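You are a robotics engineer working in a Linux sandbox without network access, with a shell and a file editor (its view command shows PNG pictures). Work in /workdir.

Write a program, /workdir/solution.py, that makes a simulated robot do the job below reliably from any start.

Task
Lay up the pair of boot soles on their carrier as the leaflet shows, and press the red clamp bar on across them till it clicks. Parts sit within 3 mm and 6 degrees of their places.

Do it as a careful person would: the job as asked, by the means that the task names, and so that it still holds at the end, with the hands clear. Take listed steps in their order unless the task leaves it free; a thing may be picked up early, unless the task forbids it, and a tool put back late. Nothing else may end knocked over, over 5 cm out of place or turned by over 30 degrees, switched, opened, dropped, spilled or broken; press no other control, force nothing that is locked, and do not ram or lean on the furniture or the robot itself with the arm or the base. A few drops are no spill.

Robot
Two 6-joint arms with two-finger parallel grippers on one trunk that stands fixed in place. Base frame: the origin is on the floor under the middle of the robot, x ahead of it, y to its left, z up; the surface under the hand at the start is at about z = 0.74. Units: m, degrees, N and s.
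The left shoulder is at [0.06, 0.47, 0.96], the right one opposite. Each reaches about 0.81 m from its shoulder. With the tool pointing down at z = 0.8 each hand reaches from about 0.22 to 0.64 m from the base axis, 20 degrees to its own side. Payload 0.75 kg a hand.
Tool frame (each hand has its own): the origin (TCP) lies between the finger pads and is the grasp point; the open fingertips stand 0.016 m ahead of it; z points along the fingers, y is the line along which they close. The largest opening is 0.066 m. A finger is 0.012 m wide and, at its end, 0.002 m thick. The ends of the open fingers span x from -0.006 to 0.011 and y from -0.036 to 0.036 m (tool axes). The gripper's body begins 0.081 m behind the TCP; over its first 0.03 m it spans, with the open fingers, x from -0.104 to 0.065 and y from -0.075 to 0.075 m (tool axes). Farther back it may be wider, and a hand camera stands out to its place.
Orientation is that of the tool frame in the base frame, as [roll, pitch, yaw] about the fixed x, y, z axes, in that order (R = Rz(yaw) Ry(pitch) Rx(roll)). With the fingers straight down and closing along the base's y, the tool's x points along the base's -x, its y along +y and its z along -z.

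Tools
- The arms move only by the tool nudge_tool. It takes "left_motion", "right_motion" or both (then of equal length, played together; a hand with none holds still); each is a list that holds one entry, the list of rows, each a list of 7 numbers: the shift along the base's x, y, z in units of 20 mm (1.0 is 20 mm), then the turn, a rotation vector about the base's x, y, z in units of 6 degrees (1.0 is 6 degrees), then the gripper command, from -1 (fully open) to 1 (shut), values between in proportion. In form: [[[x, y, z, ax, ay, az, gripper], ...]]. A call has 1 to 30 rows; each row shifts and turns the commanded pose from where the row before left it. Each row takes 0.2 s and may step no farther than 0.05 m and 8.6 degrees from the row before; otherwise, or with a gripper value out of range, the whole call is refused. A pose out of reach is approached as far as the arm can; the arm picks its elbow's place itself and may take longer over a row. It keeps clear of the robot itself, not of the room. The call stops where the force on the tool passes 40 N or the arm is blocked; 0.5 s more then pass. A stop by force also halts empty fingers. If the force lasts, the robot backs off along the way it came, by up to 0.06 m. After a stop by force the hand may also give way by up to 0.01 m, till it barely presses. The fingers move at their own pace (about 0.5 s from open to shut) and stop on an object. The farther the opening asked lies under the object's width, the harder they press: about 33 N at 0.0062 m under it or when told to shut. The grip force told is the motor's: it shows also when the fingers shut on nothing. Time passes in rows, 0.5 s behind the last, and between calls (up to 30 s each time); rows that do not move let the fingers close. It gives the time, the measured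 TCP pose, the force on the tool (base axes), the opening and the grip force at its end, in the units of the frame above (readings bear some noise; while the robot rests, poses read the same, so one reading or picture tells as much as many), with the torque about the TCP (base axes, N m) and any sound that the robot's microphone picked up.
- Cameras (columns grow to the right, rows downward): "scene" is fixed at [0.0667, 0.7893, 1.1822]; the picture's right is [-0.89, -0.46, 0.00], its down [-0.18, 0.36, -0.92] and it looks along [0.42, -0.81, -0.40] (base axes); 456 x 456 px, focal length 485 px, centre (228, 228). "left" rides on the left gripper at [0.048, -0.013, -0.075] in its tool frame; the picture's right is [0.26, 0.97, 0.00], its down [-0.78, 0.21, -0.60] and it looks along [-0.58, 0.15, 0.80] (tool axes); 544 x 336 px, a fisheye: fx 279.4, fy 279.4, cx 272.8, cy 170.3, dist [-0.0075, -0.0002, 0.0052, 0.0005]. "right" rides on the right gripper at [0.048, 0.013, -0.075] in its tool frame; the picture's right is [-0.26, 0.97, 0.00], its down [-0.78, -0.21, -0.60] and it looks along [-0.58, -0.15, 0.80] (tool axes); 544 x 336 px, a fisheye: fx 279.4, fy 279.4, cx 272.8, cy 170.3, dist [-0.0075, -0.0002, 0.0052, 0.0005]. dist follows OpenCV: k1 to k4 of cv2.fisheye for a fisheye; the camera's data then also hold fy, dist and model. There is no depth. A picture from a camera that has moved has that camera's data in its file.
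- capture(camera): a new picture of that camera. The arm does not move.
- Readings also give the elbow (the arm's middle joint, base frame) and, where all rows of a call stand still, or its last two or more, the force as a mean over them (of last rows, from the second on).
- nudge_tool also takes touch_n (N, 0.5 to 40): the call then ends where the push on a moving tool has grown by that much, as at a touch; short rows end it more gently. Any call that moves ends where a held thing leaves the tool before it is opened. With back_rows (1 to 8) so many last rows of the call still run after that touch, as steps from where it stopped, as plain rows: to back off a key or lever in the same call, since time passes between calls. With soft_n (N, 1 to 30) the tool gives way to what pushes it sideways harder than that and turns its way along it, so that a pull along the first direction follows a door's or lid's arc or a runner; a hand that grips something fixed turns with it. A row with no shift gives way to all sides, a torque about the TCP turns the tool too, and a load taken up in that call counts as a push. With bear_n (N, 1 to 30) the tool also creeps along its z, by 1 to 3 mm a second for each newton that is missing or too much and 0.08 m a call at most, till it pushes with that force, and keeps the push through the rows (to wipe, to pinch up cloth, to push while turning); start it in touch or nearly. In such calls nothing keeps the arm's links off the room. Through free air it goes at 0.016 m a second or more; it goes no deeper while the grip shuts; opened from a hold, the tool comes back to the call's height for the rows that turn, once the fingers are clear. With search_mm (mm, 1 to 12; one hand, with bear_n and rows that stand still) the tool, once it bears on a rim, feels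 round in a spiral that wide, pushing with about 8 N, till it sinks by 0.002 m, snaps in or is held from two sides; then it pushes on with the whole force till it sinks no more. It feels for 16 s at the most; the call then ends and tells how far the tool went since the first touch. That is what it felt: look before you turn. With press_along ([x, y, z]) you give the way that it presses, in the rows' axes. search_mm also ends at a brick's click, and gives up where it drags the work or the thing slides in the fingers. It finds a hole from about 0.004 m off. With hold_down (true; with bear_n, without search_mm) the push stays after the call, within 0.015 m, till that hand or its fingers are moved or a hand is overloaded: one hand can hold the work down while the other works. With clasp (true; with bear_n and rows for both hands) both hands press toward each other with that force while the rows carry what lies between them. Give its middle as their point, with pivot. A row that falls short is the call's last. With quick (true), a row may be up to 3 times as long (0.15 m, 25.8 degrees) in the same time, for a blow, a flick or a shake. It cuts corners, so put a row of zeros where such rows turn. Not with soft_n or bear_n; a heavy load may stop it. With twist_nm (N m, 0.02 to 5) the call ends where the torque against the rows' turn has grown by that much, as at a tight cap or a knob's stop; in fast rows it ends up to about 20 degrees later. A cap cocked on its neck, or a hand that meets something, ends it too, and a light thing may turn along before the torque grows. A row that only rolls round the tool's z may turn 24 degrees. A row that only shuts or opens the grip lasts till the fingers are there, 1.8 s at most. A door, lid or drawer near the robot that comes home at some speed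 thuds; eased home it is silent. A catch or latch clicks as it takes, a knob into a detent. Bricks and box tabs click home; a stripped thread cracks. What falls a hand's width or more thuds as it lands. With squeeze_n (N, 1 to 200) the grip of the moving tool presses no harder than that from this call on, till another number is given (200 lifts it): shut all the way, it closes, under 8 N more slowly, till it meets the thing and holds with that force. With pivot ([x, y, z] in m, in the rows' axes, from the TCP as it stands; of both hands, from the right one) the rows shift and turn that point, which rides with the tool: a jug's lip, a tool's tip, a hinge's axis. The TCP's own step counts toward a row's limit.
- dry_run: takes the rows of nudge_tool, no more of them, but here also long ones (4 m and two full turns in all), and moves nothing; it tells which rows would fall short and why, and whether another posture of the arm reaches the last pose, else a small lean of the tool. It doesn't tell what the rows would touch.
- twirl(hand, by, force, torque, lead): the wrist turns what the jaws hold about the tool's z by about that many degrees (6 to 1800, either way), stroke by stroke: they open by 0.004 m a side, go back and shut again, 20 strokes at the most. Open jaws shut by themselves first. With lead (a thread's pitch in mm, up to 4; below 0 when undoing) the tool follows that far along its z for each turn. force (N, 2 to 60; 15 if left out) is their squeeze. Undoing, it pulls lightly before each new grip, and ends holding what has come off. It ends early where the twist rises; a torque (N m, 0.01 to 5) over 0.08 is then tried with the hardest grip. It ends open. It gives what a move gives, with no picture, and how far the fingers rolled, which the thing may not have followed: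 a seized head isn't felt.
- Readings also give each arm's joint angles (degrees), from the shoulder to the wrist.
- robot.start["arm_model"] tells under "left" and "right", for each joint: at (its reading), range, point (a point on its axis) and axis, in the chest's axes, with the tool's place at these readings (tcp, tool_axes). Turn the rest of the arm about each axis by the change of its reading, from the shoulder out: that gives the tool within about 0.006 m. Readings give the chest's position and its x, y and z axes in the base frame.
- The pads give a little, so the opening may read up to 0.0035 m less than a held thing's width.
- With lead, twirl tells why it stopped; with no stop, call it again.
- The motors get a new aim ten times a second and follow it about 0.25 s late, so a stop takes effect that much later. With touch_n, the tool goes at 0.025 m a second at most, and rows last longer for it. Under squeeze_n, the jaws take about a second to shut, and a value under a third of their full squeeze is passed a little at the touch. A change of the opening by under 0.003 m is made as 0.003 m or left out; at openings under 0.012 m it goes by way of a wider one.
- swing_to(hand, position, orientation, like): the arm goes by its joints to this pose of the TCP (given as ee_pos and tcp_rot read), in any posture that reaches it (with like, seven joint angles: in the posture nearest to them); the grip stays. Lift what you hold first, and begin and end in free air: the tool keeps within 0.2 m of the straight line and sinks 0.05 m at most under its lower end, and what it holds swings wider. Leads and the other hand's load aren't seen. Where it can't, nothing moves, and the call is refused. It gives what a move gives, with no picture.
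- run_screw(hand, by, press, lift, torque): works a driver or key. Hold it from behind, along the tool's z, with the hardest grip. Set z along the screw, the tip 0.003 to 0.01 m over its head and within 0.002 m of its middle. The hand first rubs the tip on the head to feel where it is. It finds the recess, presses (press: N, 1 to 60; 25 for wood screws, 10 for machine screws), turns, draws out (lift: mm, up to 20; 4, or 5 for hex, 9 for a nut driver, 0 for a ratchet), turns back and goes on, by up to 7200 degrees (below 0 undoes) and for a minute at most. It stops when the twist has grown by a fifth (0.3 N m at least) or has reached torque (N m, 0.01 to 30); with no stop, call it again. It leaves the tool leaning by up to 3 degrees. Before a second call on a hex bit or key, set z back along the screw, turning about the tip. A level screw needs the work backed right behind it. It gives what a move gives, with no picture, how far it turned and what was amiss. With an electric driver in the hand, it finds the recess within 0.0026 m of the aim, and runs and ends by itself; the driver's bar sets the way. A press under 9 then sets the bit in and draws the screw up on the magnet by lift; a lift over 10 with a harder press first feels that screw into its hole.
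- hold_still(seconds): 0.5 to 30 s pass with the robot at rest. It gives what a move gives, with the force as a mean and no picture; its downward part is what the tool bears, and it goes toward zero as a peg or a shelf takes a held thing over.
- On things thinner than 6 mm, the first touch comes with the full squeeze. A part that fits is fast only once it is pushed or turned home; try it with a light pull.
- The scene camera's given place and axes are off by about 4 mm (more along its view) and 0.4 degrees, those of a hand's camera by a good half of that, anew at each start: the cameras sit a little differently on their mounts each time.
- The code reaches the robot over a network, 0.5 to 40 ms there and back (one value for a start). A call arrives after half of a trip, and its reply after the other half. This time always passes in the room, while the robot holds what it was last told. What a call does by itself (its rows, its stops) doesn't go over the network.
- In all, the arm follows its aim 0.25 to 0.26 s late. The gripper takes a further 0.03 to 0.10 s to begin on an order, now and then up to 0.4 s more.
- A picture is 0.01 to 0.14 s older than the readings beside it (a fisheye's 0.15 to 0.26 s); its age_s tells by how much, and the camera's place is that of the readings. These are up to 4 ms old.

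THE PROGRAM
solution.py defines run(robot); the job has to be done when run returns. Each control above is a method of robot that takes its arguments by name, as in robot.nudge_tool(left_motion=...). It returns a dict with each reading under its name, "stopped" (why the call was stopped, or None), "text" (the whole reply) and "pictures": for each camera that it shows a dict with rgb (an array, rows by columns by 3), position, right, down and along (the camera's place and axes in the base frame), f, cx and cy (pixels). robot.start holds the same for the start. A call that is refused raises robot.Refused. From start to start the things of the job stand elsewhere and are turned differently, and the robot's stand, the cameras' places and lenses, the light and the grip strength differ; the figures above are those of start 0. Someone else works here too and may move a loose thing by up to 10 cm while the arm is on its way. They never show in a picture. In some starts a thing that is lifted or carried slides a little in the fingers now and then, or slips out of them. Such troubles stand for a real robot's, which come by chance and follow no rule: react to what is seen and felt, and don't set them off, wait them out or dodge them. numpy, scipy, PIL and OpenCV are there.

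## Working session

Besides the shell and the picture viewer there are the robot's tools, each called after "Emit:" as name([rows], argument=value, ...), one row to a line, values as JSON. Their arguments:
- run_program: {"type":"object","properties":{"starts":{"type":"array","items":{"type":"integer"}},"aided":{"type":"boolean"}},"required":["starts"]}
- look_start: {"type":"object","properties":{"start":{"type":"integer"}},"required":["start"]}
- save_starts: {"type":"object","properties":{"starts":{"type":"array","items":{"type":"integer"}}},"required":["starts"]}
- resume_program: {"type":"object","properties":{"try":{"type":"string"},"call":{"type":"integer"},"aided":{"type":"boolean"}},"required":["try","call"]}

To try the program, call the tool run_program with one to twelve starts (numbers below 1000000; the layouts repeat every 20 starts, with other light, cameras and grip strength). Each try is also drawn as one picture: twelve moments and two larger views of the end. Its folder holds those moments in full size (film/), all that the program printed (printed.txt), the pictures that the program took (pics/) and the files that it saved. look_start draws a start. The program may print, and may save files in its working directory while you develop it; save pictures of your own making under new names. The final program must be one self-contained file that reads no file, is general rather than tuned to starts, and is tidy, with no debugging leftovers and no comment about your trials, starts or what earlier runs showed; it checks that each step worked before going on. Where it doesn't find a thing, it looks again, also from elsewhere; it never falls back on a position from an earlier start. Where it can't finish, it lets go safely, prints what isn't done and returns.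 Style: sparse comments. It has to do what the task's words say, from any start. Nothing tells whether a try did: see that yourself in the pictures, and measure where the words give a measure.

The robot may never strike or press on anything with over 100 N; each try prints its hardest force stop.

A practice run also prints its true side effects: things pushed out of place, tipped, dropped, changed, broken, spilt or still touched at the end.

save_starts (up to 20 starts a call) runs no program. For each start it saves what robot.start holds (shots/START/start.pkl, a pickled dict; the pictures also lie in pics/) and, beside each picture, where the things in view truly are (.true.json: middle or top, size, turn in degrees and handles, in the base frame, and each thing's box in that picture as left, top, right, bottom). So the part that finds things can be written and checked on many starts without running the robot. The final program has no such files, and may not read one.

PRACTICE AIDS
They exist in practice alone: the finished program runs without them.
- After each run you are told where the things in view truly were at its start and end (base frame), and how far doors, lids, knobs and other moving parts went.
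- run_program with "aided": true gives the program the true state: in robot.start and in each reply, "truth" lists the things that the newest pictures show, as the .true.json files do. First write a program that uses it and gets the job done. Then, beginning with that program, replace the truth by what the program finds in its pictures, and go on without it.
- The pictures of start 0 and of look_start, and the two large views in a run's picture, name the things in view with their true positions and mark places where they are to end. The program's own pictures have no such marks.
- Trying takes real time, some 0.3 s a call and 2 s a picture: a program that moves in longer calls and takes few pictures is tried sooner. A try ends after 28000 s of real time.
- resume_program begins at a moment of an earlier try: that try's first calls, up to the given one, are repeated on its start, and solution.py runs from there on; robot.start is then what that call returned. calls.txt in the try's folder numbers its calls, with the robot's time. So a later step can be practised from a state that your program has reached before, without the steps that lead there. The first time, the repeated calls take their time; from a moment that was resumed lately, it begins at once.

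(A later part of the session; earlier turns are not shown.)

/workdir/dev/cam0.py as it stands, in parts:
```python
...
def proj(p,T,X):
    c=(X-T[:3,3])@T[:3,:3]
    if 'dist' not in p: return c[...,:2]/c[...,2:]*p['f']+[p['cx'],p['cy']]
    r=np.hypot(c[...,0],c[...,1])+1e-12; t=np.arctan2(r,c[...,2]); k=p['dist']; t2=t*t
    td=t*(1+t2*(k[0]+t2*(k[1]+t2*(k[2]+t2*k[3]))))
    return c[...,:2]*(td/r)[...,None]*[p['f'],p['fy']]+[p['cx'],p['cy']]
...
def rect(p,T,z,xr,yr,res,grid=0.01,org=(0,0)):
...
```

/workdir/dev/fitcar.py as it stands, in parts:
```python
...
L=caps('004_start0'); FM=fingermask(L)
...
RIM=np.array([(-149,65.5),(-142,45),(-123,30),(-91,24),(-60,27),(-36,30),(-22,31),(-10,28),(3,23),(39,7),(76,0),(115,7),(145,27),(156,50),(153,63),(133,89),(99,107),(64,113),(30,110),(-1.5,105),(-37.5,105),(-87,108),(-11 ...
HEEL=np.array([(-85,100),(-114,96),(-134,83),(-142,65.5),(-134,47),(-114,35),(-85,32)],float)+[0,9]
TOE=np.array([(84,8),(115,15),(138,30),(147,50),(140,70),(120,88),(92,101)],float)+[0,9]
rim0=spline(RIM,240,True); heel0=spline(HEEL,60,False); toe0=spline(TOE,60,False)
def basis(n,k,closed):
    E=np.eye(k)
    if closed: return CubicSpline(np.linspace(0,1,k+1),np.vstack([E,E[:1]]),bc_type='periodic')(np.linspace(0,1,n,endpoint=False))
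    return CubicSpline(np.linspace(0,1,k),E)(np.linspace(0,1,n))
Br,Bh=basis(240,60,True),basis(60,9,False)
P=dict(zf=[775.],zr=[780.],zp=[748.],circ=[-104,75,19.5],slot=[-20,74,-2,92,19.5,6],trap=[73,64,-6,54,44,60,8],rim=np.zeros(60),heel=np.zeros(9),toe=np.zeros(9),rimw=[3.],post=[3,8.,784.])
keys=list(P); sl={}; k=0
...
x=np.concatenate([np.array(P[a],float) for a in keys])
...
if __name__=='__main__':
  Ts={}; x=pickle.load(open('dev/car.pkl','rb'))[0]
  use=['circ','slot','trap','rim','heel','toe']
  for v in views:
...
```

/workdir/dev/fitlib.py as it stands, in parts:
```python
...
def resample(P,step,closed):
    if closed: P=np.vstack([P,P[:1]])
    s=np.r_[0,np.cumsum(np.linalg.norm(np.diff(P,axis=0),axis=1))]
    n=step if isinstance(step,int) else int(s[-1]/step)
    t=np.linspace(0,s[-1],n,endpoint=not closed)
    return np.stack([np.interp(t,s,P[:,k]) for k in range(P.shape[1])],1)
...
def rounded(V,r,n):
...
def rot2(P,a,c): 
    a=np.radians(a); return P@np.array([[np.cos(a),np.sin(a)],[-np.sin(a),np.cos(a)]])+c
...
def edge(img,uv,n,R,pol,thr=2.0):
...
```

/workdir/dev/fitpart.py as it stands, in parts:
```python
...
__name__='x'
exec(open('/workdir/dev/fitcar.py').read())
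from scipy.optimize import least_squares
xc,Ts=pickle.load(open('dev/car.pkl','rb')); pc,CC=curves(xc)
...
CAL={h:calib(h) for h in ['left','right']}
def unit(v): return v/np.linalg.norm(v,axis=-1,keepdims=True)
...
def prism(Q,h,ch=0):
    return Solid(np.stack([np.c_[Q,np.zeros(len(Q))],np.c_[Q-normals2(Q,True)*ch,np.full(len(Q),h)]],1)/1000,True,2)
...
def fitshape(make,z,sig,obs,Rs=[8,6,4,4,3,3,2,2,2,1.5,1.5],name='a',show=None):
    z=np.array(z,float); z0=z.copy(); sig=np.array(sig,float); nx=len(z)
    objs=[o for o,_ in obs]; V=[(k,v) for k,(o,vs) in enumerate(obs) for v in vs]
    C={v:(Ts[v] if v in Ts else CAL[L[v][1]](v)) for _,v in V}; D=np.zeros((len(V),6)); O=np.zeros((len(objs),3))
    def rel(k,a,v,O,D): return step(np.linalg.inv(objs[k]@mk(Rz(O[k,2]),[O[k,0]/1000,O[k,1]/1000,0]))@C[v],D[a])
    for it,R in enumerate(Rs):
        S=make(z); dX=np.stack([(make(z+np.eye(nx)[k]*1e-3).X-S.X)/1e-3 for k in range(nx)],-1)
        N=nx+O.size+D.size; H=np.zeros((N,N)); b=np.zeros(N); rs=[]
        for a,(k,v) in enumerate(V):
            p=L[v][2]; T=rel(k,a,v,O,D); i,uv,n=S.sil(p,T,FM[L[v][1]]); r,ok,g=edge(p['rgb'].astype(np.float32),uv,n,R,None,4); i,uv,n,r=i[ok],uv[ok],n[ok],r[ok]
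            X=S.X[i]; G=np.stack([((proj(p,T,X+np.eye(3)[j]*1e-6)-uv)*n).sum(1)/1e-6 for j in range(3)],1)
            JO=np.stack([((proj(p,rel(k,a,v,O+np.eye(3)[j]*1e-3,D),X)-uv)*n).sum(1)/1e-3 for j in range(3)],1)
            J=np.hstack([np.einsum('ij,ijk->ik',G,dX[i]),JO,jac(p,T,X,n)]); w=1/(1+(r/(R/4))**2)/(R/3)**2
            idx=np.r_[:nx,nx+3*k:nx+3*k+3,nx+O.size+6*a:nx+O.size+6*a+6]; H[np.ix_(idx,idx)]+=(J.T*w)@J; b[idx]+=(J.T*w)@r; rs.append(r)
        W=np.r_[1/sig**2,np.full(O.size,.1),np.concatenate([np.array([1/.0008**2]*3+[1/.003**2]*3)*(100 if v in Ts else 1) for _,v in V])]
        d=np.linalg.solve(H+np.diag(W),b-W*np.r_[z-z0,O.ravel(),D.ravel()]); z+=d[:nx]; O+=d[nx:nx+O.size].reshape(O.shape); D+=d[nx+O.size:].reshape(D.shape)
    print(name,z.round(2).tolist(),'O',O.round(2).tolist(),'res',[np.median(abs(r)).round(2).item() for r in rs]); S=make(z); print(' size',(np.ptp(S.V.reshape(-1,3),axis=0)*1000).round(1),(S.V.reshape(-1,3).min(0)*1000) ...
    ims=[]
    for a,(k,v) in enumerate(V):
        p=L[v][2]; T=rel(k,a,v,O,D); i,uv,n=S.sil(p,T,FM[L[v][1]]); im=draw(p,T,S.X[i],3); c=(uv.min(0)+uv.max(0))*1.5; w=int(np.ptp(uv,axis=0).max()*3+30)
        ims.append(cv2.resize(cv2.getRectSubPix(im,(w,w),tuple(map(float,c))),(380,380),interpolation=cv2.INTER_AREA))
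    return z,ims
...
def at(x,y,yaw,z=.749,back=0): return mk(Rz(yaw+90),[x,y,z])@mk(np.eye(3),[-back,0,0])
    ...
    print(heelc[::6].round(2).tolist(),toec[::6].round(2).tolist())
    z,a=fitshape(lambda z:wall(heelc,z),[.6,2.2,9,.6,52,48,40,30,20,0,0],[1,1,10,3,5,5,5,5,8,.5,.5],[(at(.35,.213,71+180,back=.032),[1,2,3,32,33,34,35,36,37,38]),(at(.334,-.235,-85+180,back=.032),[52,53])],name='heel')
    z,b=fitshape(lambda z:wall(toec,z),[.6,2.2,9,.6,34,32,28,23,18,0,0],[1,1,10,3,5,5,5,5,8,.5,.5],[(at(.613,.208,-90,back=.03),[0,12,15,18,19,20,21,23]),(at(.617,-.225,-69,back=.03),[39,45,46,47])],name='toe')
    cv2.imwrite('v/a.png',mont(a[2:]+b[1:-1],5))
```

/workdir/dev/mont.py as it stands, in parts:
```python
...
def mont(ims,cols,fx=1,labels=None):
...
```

View /workdir/v/a.png

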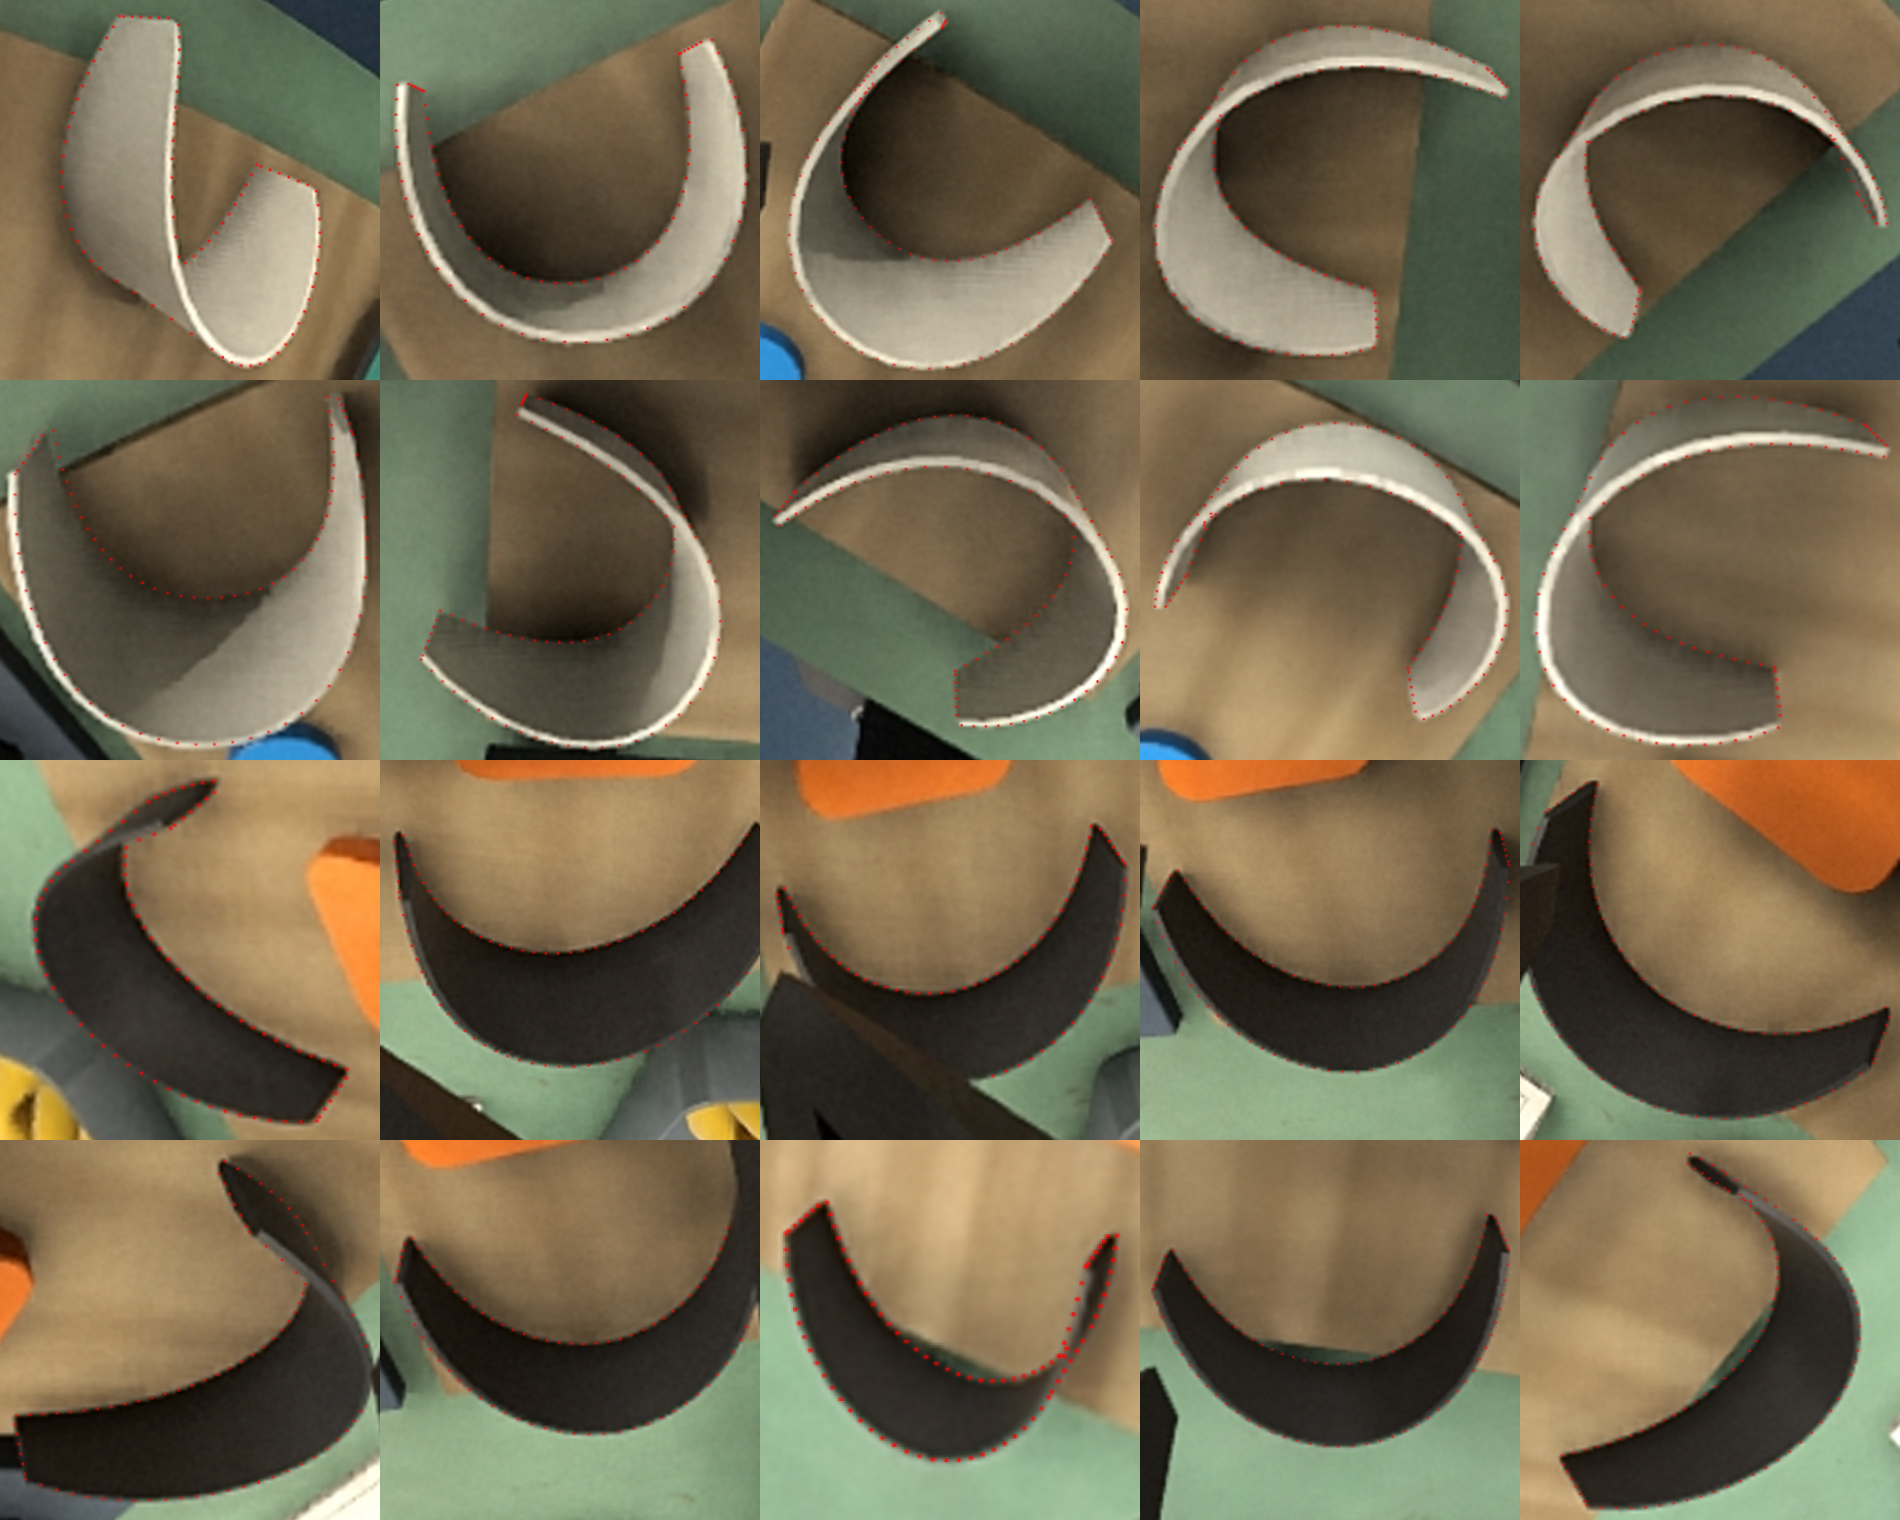

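```bash
cd /workdir && cat > dev/t.py <<'EOF'
exec(open('/workdir/dev/fitpart.py').read())
from scipy.spatial import cKDTree
rin=resample(CC['rimin'][0],4000,True); tr=cKDTree(rin)
for k in ['heel','toe']: print(k,'groove width',tr.query(CC[k][0][::4])[0].round(2))
Q=resample(CC['toe'][0],600,False); t=cKDTree(Q)
def f(z):
    P=rot2(Q-[87,62],-z[0],0); M=P*[1,-1]+[0,2*z[1]]; M=rot2(M,z[0],[87,62]); return t.query(M[40:-40])[0]
s=least_squares(f,[-6,1.],diff_step=1e-2); print(s.x,abs(s.fun).max(), rot2(np.array([0,s.x[1]]),s.x[0],[87,62]))
# plate side: bottom edge height
for name,zs in [('plate',np.arange(737,743,.25))]:
  out=[]
  for d in zs:
    sc=[]
    for v in [17,44,14]:
        sg=1 if v!=44 else -1
        X=np.c_[np.linspace(20,150,40),np.full(40,135*sg),np.full(40,d)]/1000+[.488,0,0]
        g=L[v][2]['rgb'].mean(2); ff=lambda Y:map_coordinates(g,proj(L[v][2],Ts[v],Y)[:,::-1].T,order=1)
        sc+=list(ff(X-[0,0,.0004])-ff(X+[0,0,.0004]))
    out.append((d.item(),np.mean(sc).round(1).item()))
  print(name,out)
ims=[]
for vs,xr,yr in [([3,4,5,12],(-.155,-.07),(.025,.12)),([2,3,11,10],(.07,.155),(.005,.12))]:
    A=[rect(L[v][2],Ts[v],pc['zf'][0]/1000,xr,yr,0.0002,0.005,(.488,0)) for v in vs]; ims+=A
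cv2.imwrite('v/a.png',mont(ims,4))
EOF
python3 dev/t.py
```

```text
asym 0.08220096477702654 yaw -179.9488824215229 origin [-85.0009  73.9376]
asym 1.5671976295439798 yaw -4.473364946409916 origin [87.4498 62.4281]
heel groove width [4.87 4.9  4.87 4.9  4.92 4.91 4.89 4.81 4.83 4.84 4.85 4.9  4.88 4.89 4.88]
toe groove width [4.95 4.87 4.83 4.78 4.7  4.76 4.94 4.87 4.79 4.82 4.82 4.79 4.82 4.85 4.89]
[-5.6626 -0.1107] 0.4371156086693666 [86.9891 61.8898]Traceback (most recent call last):
  File "/workdir/dev/t.py", line 18, in <module>
    sc+=list(ff(X-[0,0,.0004])-ff(X+[0,0,.0004]))
             ~~^^^^^^^^^^^^^^^
  File "/workdir/dev/t.py", line 17, in <lambda>
    g=L[v][2]['rgb'].mean(2); ff=lambda Y:map_coordinates(g,proj(L[v][2],Ts[v],Y)[:,::-1].T,order=1)
                                                                         ~~^^^
KeyError: 17
```

View /workdir/v/a.png

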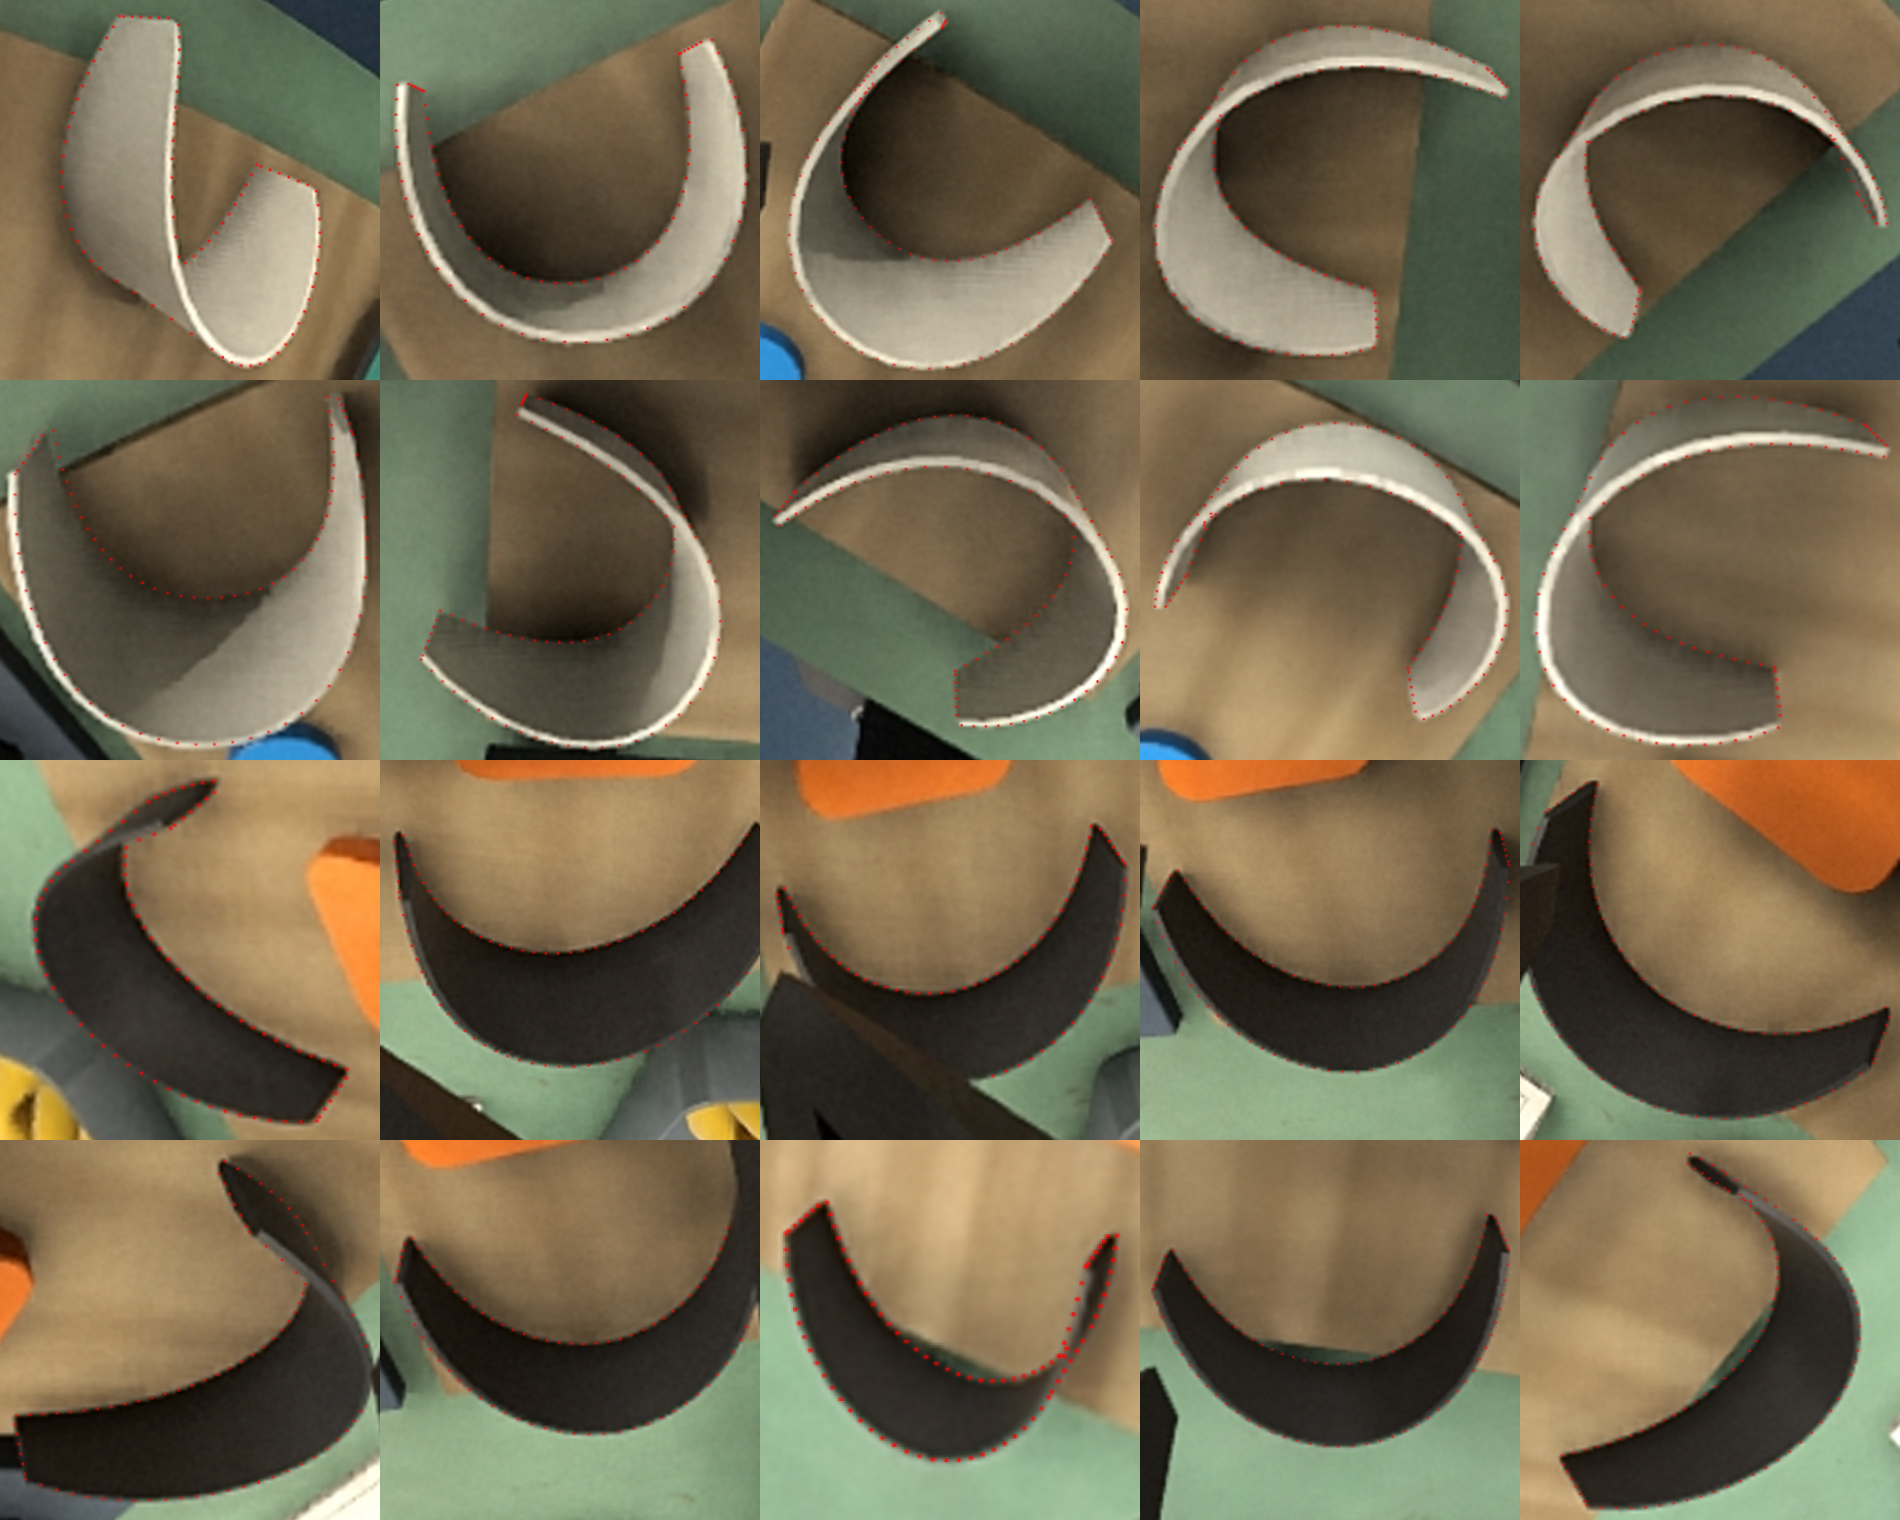

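```bash
cd /workdir && sed -i 's/for v in \[17,44,14\]:/for v in [14,6,42]:/; s/sg=1 if v!=44 else -1/sg=1 if v!=42 else -1/; s/np.linspace(20,150,40)/np.linspace(-60,100,40)/' dev/t.py && python3 dev/t.py
```

```text
asym 0.08220096477702654 yaw -179.9488824215229 origin [-85.0009  73.9376]
asym 1.5671976295439798 yaw -4.473364946409916 origin [87.4498 62.4281]
heel groove width [4.87 4.9  4.87 4.9  4.92 4.91 4.89 4.81 4.83 4.84 4.85 4.9  4.88 4.89 4.88]
toe groove width [4.95 4.87 4.83 4.78 4.7  4.76 4.94 4.87 4.79 4.82 4.82 4.79 4.82 4.85 4.89]
[-5.6626 -0.1107] 0.4371156086693666 [86.9891 61.8898]
plate [(737.0, 2.6), (737.25, 2.4), (737.5, 1.7), (737.75, 1.4), (738.0, 1.2), (738.25, 1.8), (738.5, 2.0), (738.75, 2.1), (739.0, 2.2), (739.25, 2.3), (739.5, 2.6), (739.75, 3.0), (740.0, 3.3), (740.25, 3.3), (740.5, 3.4), (740.75, 3.4), (741.0, 3.4), (741.25, 3.2), (741.5, 3.0), (741.75, 2.6), (742.0, 1.9), (742.25, 1.6), (742.5, 1.4), (742.75, 1.8)]
```

View /workdir/v/a.png

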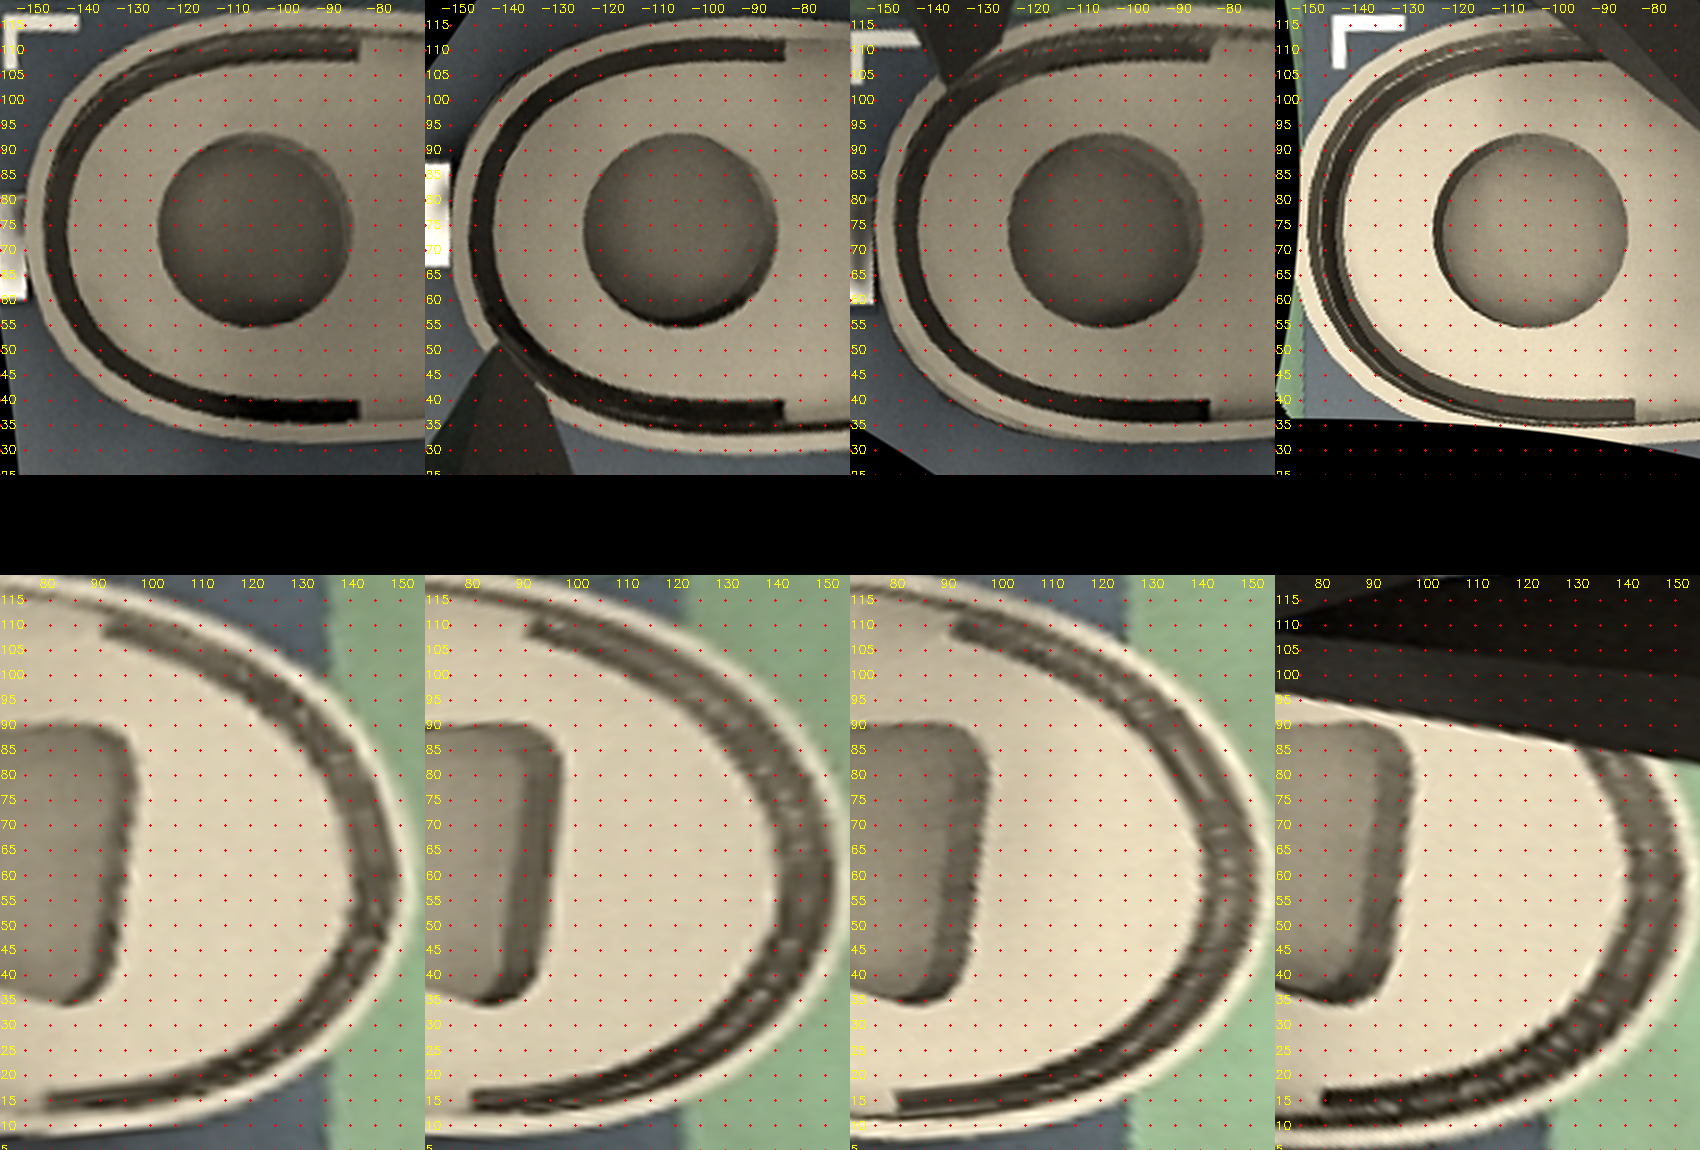

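```bash
cd /workdir && python3 - <<'EOF'
s=open('dev/fitcar.py').read()
s=s.replace("TOE=np.array([(84,8),(115,15),(138,30),(147,50),(140,70),(120,88),(92,101)],float)+[0,9]","TOE=np.array([(79.7,17.2),(94.5,18.6),(115.6,24.8),(132.2,37.8),(140.2,55.4),(137.8,72.3),(126.3,89.1),(108.6,100.8),(90,107.7)],float)")
s=s.replace("HEEL=np.array([(-85,100),(-114,96),(-134,83),(-142,65.5),(-134,47),(-114,35),(-85,32)],float)+[0,9]","HEEL=np.array([(-83,107.7),(-104.6,107.3),(-124,102.2),(-138.6,87.7),(-141.4,74),(-138.6,60.3),(-124,45.8),(-104.6,40.7),(-83,40.3)],float)")
s=s.replace("basis(60,9,False)","basis(60,13,False)").replace("heel=np.zeros(9),toe=np.zeros(9)","heel=np.zeros(13),toe=np.zeros(13)")
s=s.replace("x=pickle.load(open('dev/car.pkl','rb'))[0]\n","xo=pickle.load(open('dev/car.pkl','rb'))[0]; x[:sl['rim'].stop]=xo[:sl['rim'].stop]; x[-4:]=xo[-4:]\n")
open('dev/fitcar.py','w').write(s)
s=open('dev/fitpart.py').read()
s=s.replace("O=np.zeros((len(objs),3))","O=np.zeros((len(objs),4))").replace("[O[k,0]/1000,O[k,1]/1000,0]","[O[k,0]/1000,O[k,1]/1000,O[k,3]/1000]")
s=s.replace("O+np.eye(3)[j]*1e-3,D),X)-uv)*n).sum(1)/1e-3 for j in range(3)]","O+np.eye(4)[j]*1e-3,D),X)-uv)*n).sum(1)/1e-3 for j in range(4)]").replace("nx+3*k:nx+3*k+3","nx+4*k:nx+4*k+4")
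s=s.replace("[.6,2.2,9,.6,52,48,40,30,20,0,0]","[.86,2.3,7.6,2.2,50.5,48.4,42.5,34.4,22,0,0]").replace("[.6,2.2,9,.6,34,32,28,23,18,0,0]","[.87,2.3,5,2,33,32,29,25,17,0,0]")
s+='''
if 'flat' in sys.argv:
    t=np.linspace(0,2*np.pi,48,endpoint=False)
    z,a=fitshape(lambda z:prism(z[0]*np.c_[np.cos(t),np.sin(t)],z[1],z[2]),[19,10,0],[1,1,1],[(at(.442,.195,-90),[1,2,4,5,11,12,22,25,32,33,34,36,37])],name='cushion')
    z,b=fitshape(lambda z:prism(rounded([(-z[0]/2,-z[1]/2),(z[0]/2,-z[1]/2),(z[0]/2,z[1]/2),(-z[0]/2,z[1]/2)],z[2],100),z[3],z[4]),[90,18,6,10,0],[1,1,2,1,1],[(at(.478,.278,-90),[1,2,5,25,26,29,33,37])],name='shank')
    z,c=fitshape(lambda z:prism(rounded([(-z[0]/2,-z[1]/2),(z[0]/2,-z[2]/2),(z[0]/2,z[2]/2),(-z[0]/2,z[1]/2)],z[3],80),z[4],z[5]),[52,42,60,10.5,10,0],[1,2,2,2,1,1],[(at(.533,.2,-90),[0,5,10,12,18,22,23,24,37])],name='pad')
    z,d=fitshape(lambda z:prism(rounded([(-z[0]/2,-z[1]/2),(z[0]/2,-z[1]/2),(z[0]/2,z[1]/2),(-z[0]/2,z[1]/2)],z[2],160),z[3],z[4]),[210,24,1.5,14,0],[.1,1,1,1,1],[(at(.485,-.462,-87),[48,49,50,51,52,53])],name='bar')
    cv2.imwrite('v/a.png',mont(a[4:8]+b[3:7]+c[4:8]+d[:4],4))
if 'insole' in sys.argv:
    ims=[rect(L[v][2],CAL['left'](v),.766,(-.16,.16),(-.07,.07),0.0004,0.01,(.487,.379)) for v in [27,29,30,31]]
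    ims+=[rect(L[v][2],Ts[v],.7793,(-.16,.16),(-.14,0),0.0004,0.01,(.488,0)) for v in [41]]
    cv2.imwrite('v/b.png',mont(ims,2))
'''
open('dev/fitpart.py','w').write(s)
EOF
python3 dev/fitcar.py | grep -A16 "^16 {" ; python3 dev/fitpart.py wall flat insole
```

```text
16 {'circ': 0.09, 'slot': 0.09, 'trap': 0.09, 'rim': 0.1, 'heel': 0.1, 'toe': 0.1, 'plate': 0.13, 'rimin': 0.11, 'post': 0.14}
zf [775.35]
zr [779.33]
zp [748.]
circ [-103.99   73.96   19.5 ]
slot [-22.06  74.38  -2.31  91.13  19.23   6.81]
trap [69.29 64.26 -7.   53.1  43.1  61.44 11.05]
rim [ 0.83  1.59  2.64  3.04  2.72  2.05  1.55  1.37  1.66  2.07  2.2   1.72  1.3   0.42  0.13  1.42  2.5   2.76  2.35  1.73  0.91  0.4   0.25  0.39  0.59  0.46 -0.29 -1.71
 -3.69 -6.09 -7.08 -6.09 -4.62 -3.45 -2.62 -2.28 -2.22 -2.18 -2.12 -1.89 -1.49 -1.08 -0.92 -0.96 -0.7  -0.45 -0.47 -0.75 -1.06 -1.44 -1.63 -1.57 -1.3  -0.8  -0.12  0.77
  1.75  2.44  2.42  1.56]
heel [-0.08  0.11 -0.03 -0.04  0.19 -0.01  0.05  0.    0.23  0.04  0.08  0.24  0.03]
toe [ 0.04  0.02 -0.03  0.03  0.01 -0.04  0.06 -0.09 -0.05  0.01 -0.01 -0.    0.03]
rimw [3.57]
post [ -0.09   9.08 784.79]
0 [4.3 3.7 0.1] [1.12 1.12 0.17]
1 [ 4.8  4.6 -0.5] [1.43 1.25 0.24]
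2 [4.6 4.5 0.1] [1.2  1.05 0.21]
asym 0.03983002293016469 yaw -180.0001120364173 origin [-83.      73.9444]
asym 0.39417020298509087 yaw -6.492108860530848 origin [84.8548 62.4441]
[[0.0, -33.67], [15.38, -33.81], [30.63, -31.9], [44.79, -26.1], [55.02, -14.85], [58.43, 0.0], [55.02, 14.85], [44.79, 26.1], [30.63, 31.9], [15.38, 33.81], [0.0, 33.67]] [[-0.0, -45.57], [15.28, -42.15], [29.88, -36.53], [42.66, -27.57], [51.91, -15.02], [55.82, 0.0], [51.91, 15.02], [42.66, 27.57], [29.88, 36.53], [15.28, 42.15], [-0.0, 45.57]]
heel [0.91, 2.33, 7.6, 2.35, 50.6, 48.6, 42.68, 34.55, 22.42, -0.1, -0.34] O [[-2.15, -0.86, 0.47, -0.37], [-2.23, 0.7, 0.32, 0.02]] res [0.12, 0.1, 0.12, 0.13, 0.14, 0.15, 0.21, 0.4, 0.14, 0.16, 0.28, 0.15]
 size [63.3 78.4 50.6] [  2.2 -39.2   0. ]
toe [1.48, 2.14, 4.81, 1.93, 33.67, 32.72, 29.77, 25.65, 18.0, 0.06, -0.34] O [[-1.38, 0.37, 0.01, -2.31], [-1.57, 0.03, 0.21, -3.08]] res [0.1, 0.21, 0.11, 0.1, 0.1, 0.15, 0.17, 0.13, 0.17, 0.14, 0.18, 0.19]
 size [58.9 98.7 33.7] [  2.1 -49.4   0. ]
cushion [18.11, 8.89, -0.44] O [[-0.52, -0.55, -0.38, -1.27]] res [0.1, 0.1, 0.13, 0.11, 0.11, 0.27, 0.23, 0.23, 0.19, 0.08, 0.16, 0.13, 0.13]
 size [37.1 37.1  8.9] [-18.5 -18.5   0. ]
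shank [88.69, 16.37, 5.71, 9.26, -0.67] O [[-0.31, -0.01, 0.06, -2.23]] res [0.16, 0.13, 0.16, 0.16, 0.15, 0.14, 0.49, 0.1]
 size [90.  17.7  9.3] [-45.   -8.9   0. ]
pad [50.61, 40.89, 58.21, 9.41, 9.5, -0.27] O [[-0.07, 0.01, 0.21, -2.06]] res [0.19, 0.11, 0.14, 0.2, 0.13, 0.37, 0.15, 0.17, 0.11]
 size [51.2 55.1  9.5] [-25.6 -27.6   0. ]
bar [209.98, 24.44, 1.53, 13.82, 1.06] O [[2.1, 0.81, 0.31, -0.83]] res [0.16, 0.1, 0.1, 0.09, 0.1, 0.11]
 size [210.   24.4  13.8] [-105.   -12.2    0. ]
```

View /workdir/v/b.png

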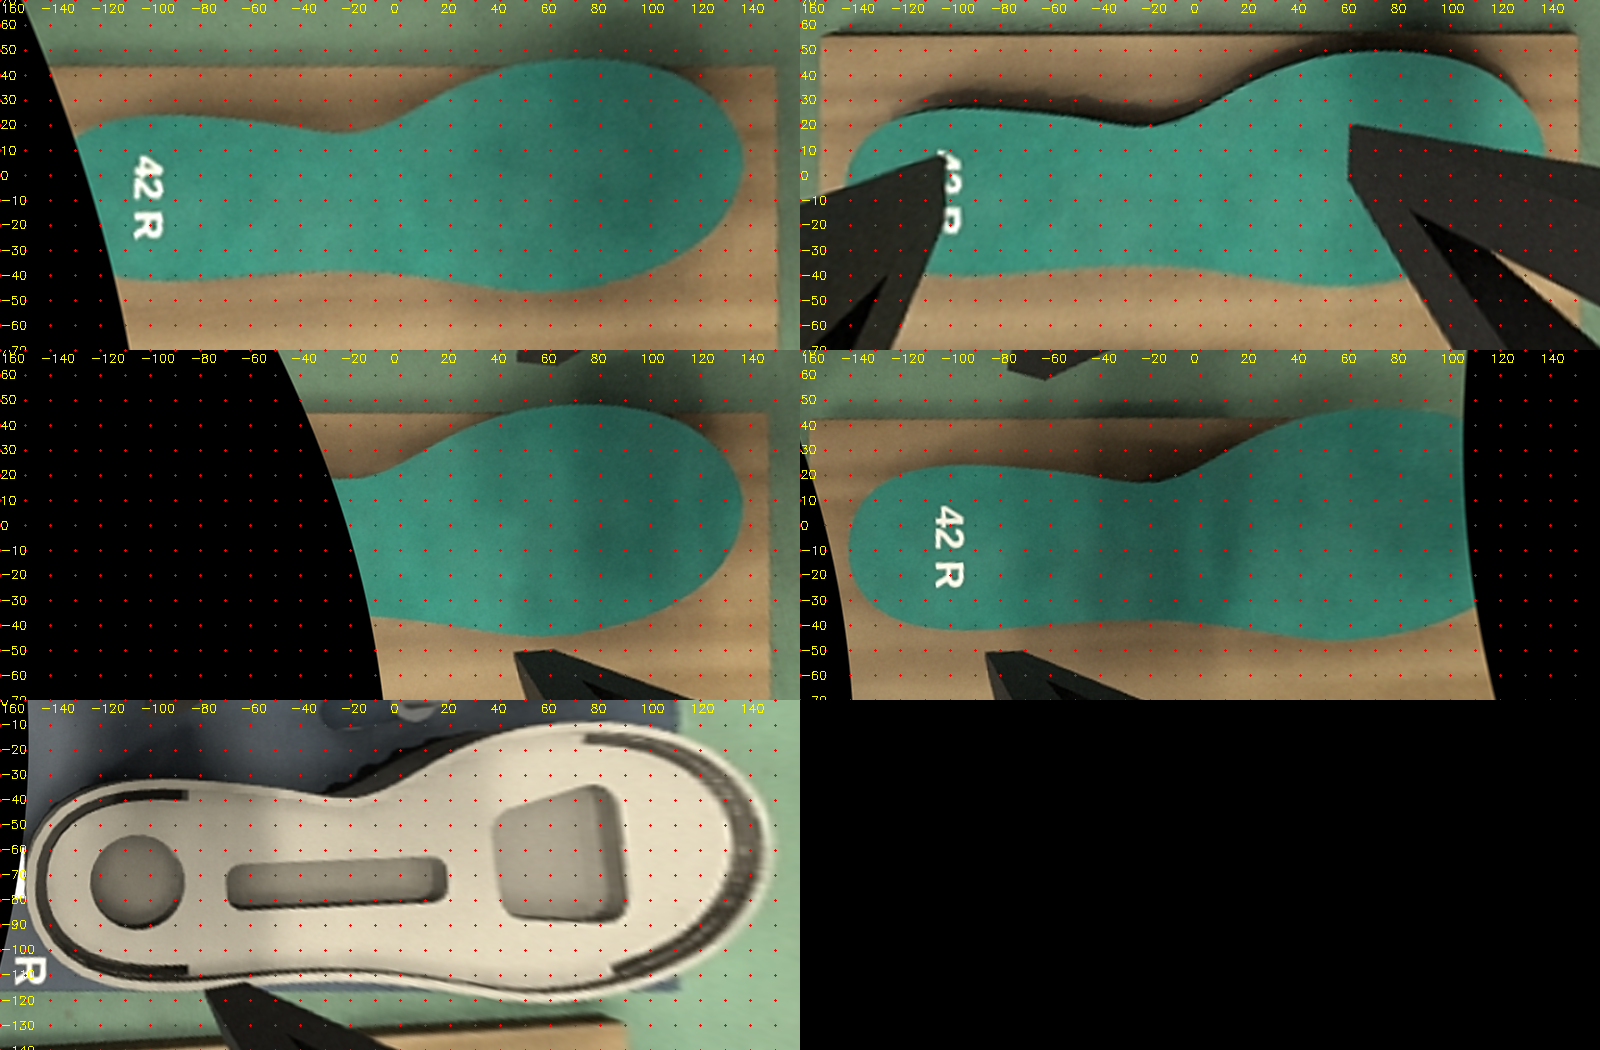

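```bash
cd /workdir && cat > dev/t.py <<'EOF'
exec(open('/workdir/dev/fitpart.py').read())
# board top edge: fit y of inner edge, z
def fitline(Xf,z0,vs,R=4):
    z=np.array(z0,float)
    for it in range(6):
        J=[];r=[]
        for v in vs:
            p=L[v][2];T=Ts[v]; X=Xf(z); uv=proj(p,T,X); t=unit(np.gradient(uv,axis=0)); n=np.c_[t[:,1],-t[:,0]]
            ok=(uv>5).all(1)&(uv<[538,330]).all(1); u=uv.round().astype(int).clip(0,[543,335]); ok&=~FM[L[v][1]][u[:,1],u[:,0]]
            d,f,g=edge(p['rgb'].astype(np.float32),uv,n,R if it<3 else 2,None,4); ok&=f
            J.append(np.stack([((proj(p,T,Xf(z+np.eye(len(z))[k]*1e-3))-uv)*n).sum(1)/1e-3 for k in range(len(z))],1)[ok]); r.append(d[ok])
        J=np.vstack(J);r=np.concatenate(r);w=1/(1+(r/.7)**2); z+=np.linalg.solve((J.T*w)@J+1e-3*np.eye(len(z)),(J.T*w)@r)
    return z.round(2),np.median(abs(r)).round(2),len(r)
print('board',fitline(lambda z:np.c_[np.linspace(-150,150,60),np.full(60,z[0]),np.full(60,z[1])]/1000+[.488,0,0],[150,749],[0,1,2,3,4,5,10,11,12,18]))
t=np.linspace(0,6.2,24)
print('pin',fitline(lambda z:np.c_[z[0]*np.cos(t),z[0]*np.sin(t),np.full(24,z[1])]/1000+[.488,0,0],[3.8,797],[2,3,4,10,11,13,14,15,41,42],2))
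def crop(v,X,h):
    p=L[v][2]; u=proj(p,Ts[v] if v in Ts else CAL[L[v][1]](v),np.array(X)); im=cv2.getRectSubPix(np.ascontiguousarray(p['rgb'][...,::-1]),(2*h,2*h),(float(round(u[0]))+.5,float(round(u[1]))+.5))
    return cv2.resize(im,(460,460),interpolation=cv2.INTER_CUBIC)
cv2.imwrite('v/a.png',mont([crop(16,[.533,.2,.754],62),crop(20,[.533,.2,.754],80),crop(20,[.5,.278,.754],60),crop(22,[.442,.195,.754],42),crop(12,[.442,.195,.754],35),crop(15,[.488,0,.79],30),crop(13,[.488,0,.79],30),crop(50,[.485,-.462,.756],40)],4))
EOF
python3 dev/t.py
```

```text
asym 0.03983002293016469 yaw -180.0001120364173 origin [-83.      73.9444]
asym 0.39417020298509087 yaw -6.492108860530848 origin [84.8548 62.4441]
board (array([150.47, 745.33]), np.float64(0.13), 424)
pin (array([  3.6 , 795.72]), np.float64(0.16), 182)
```

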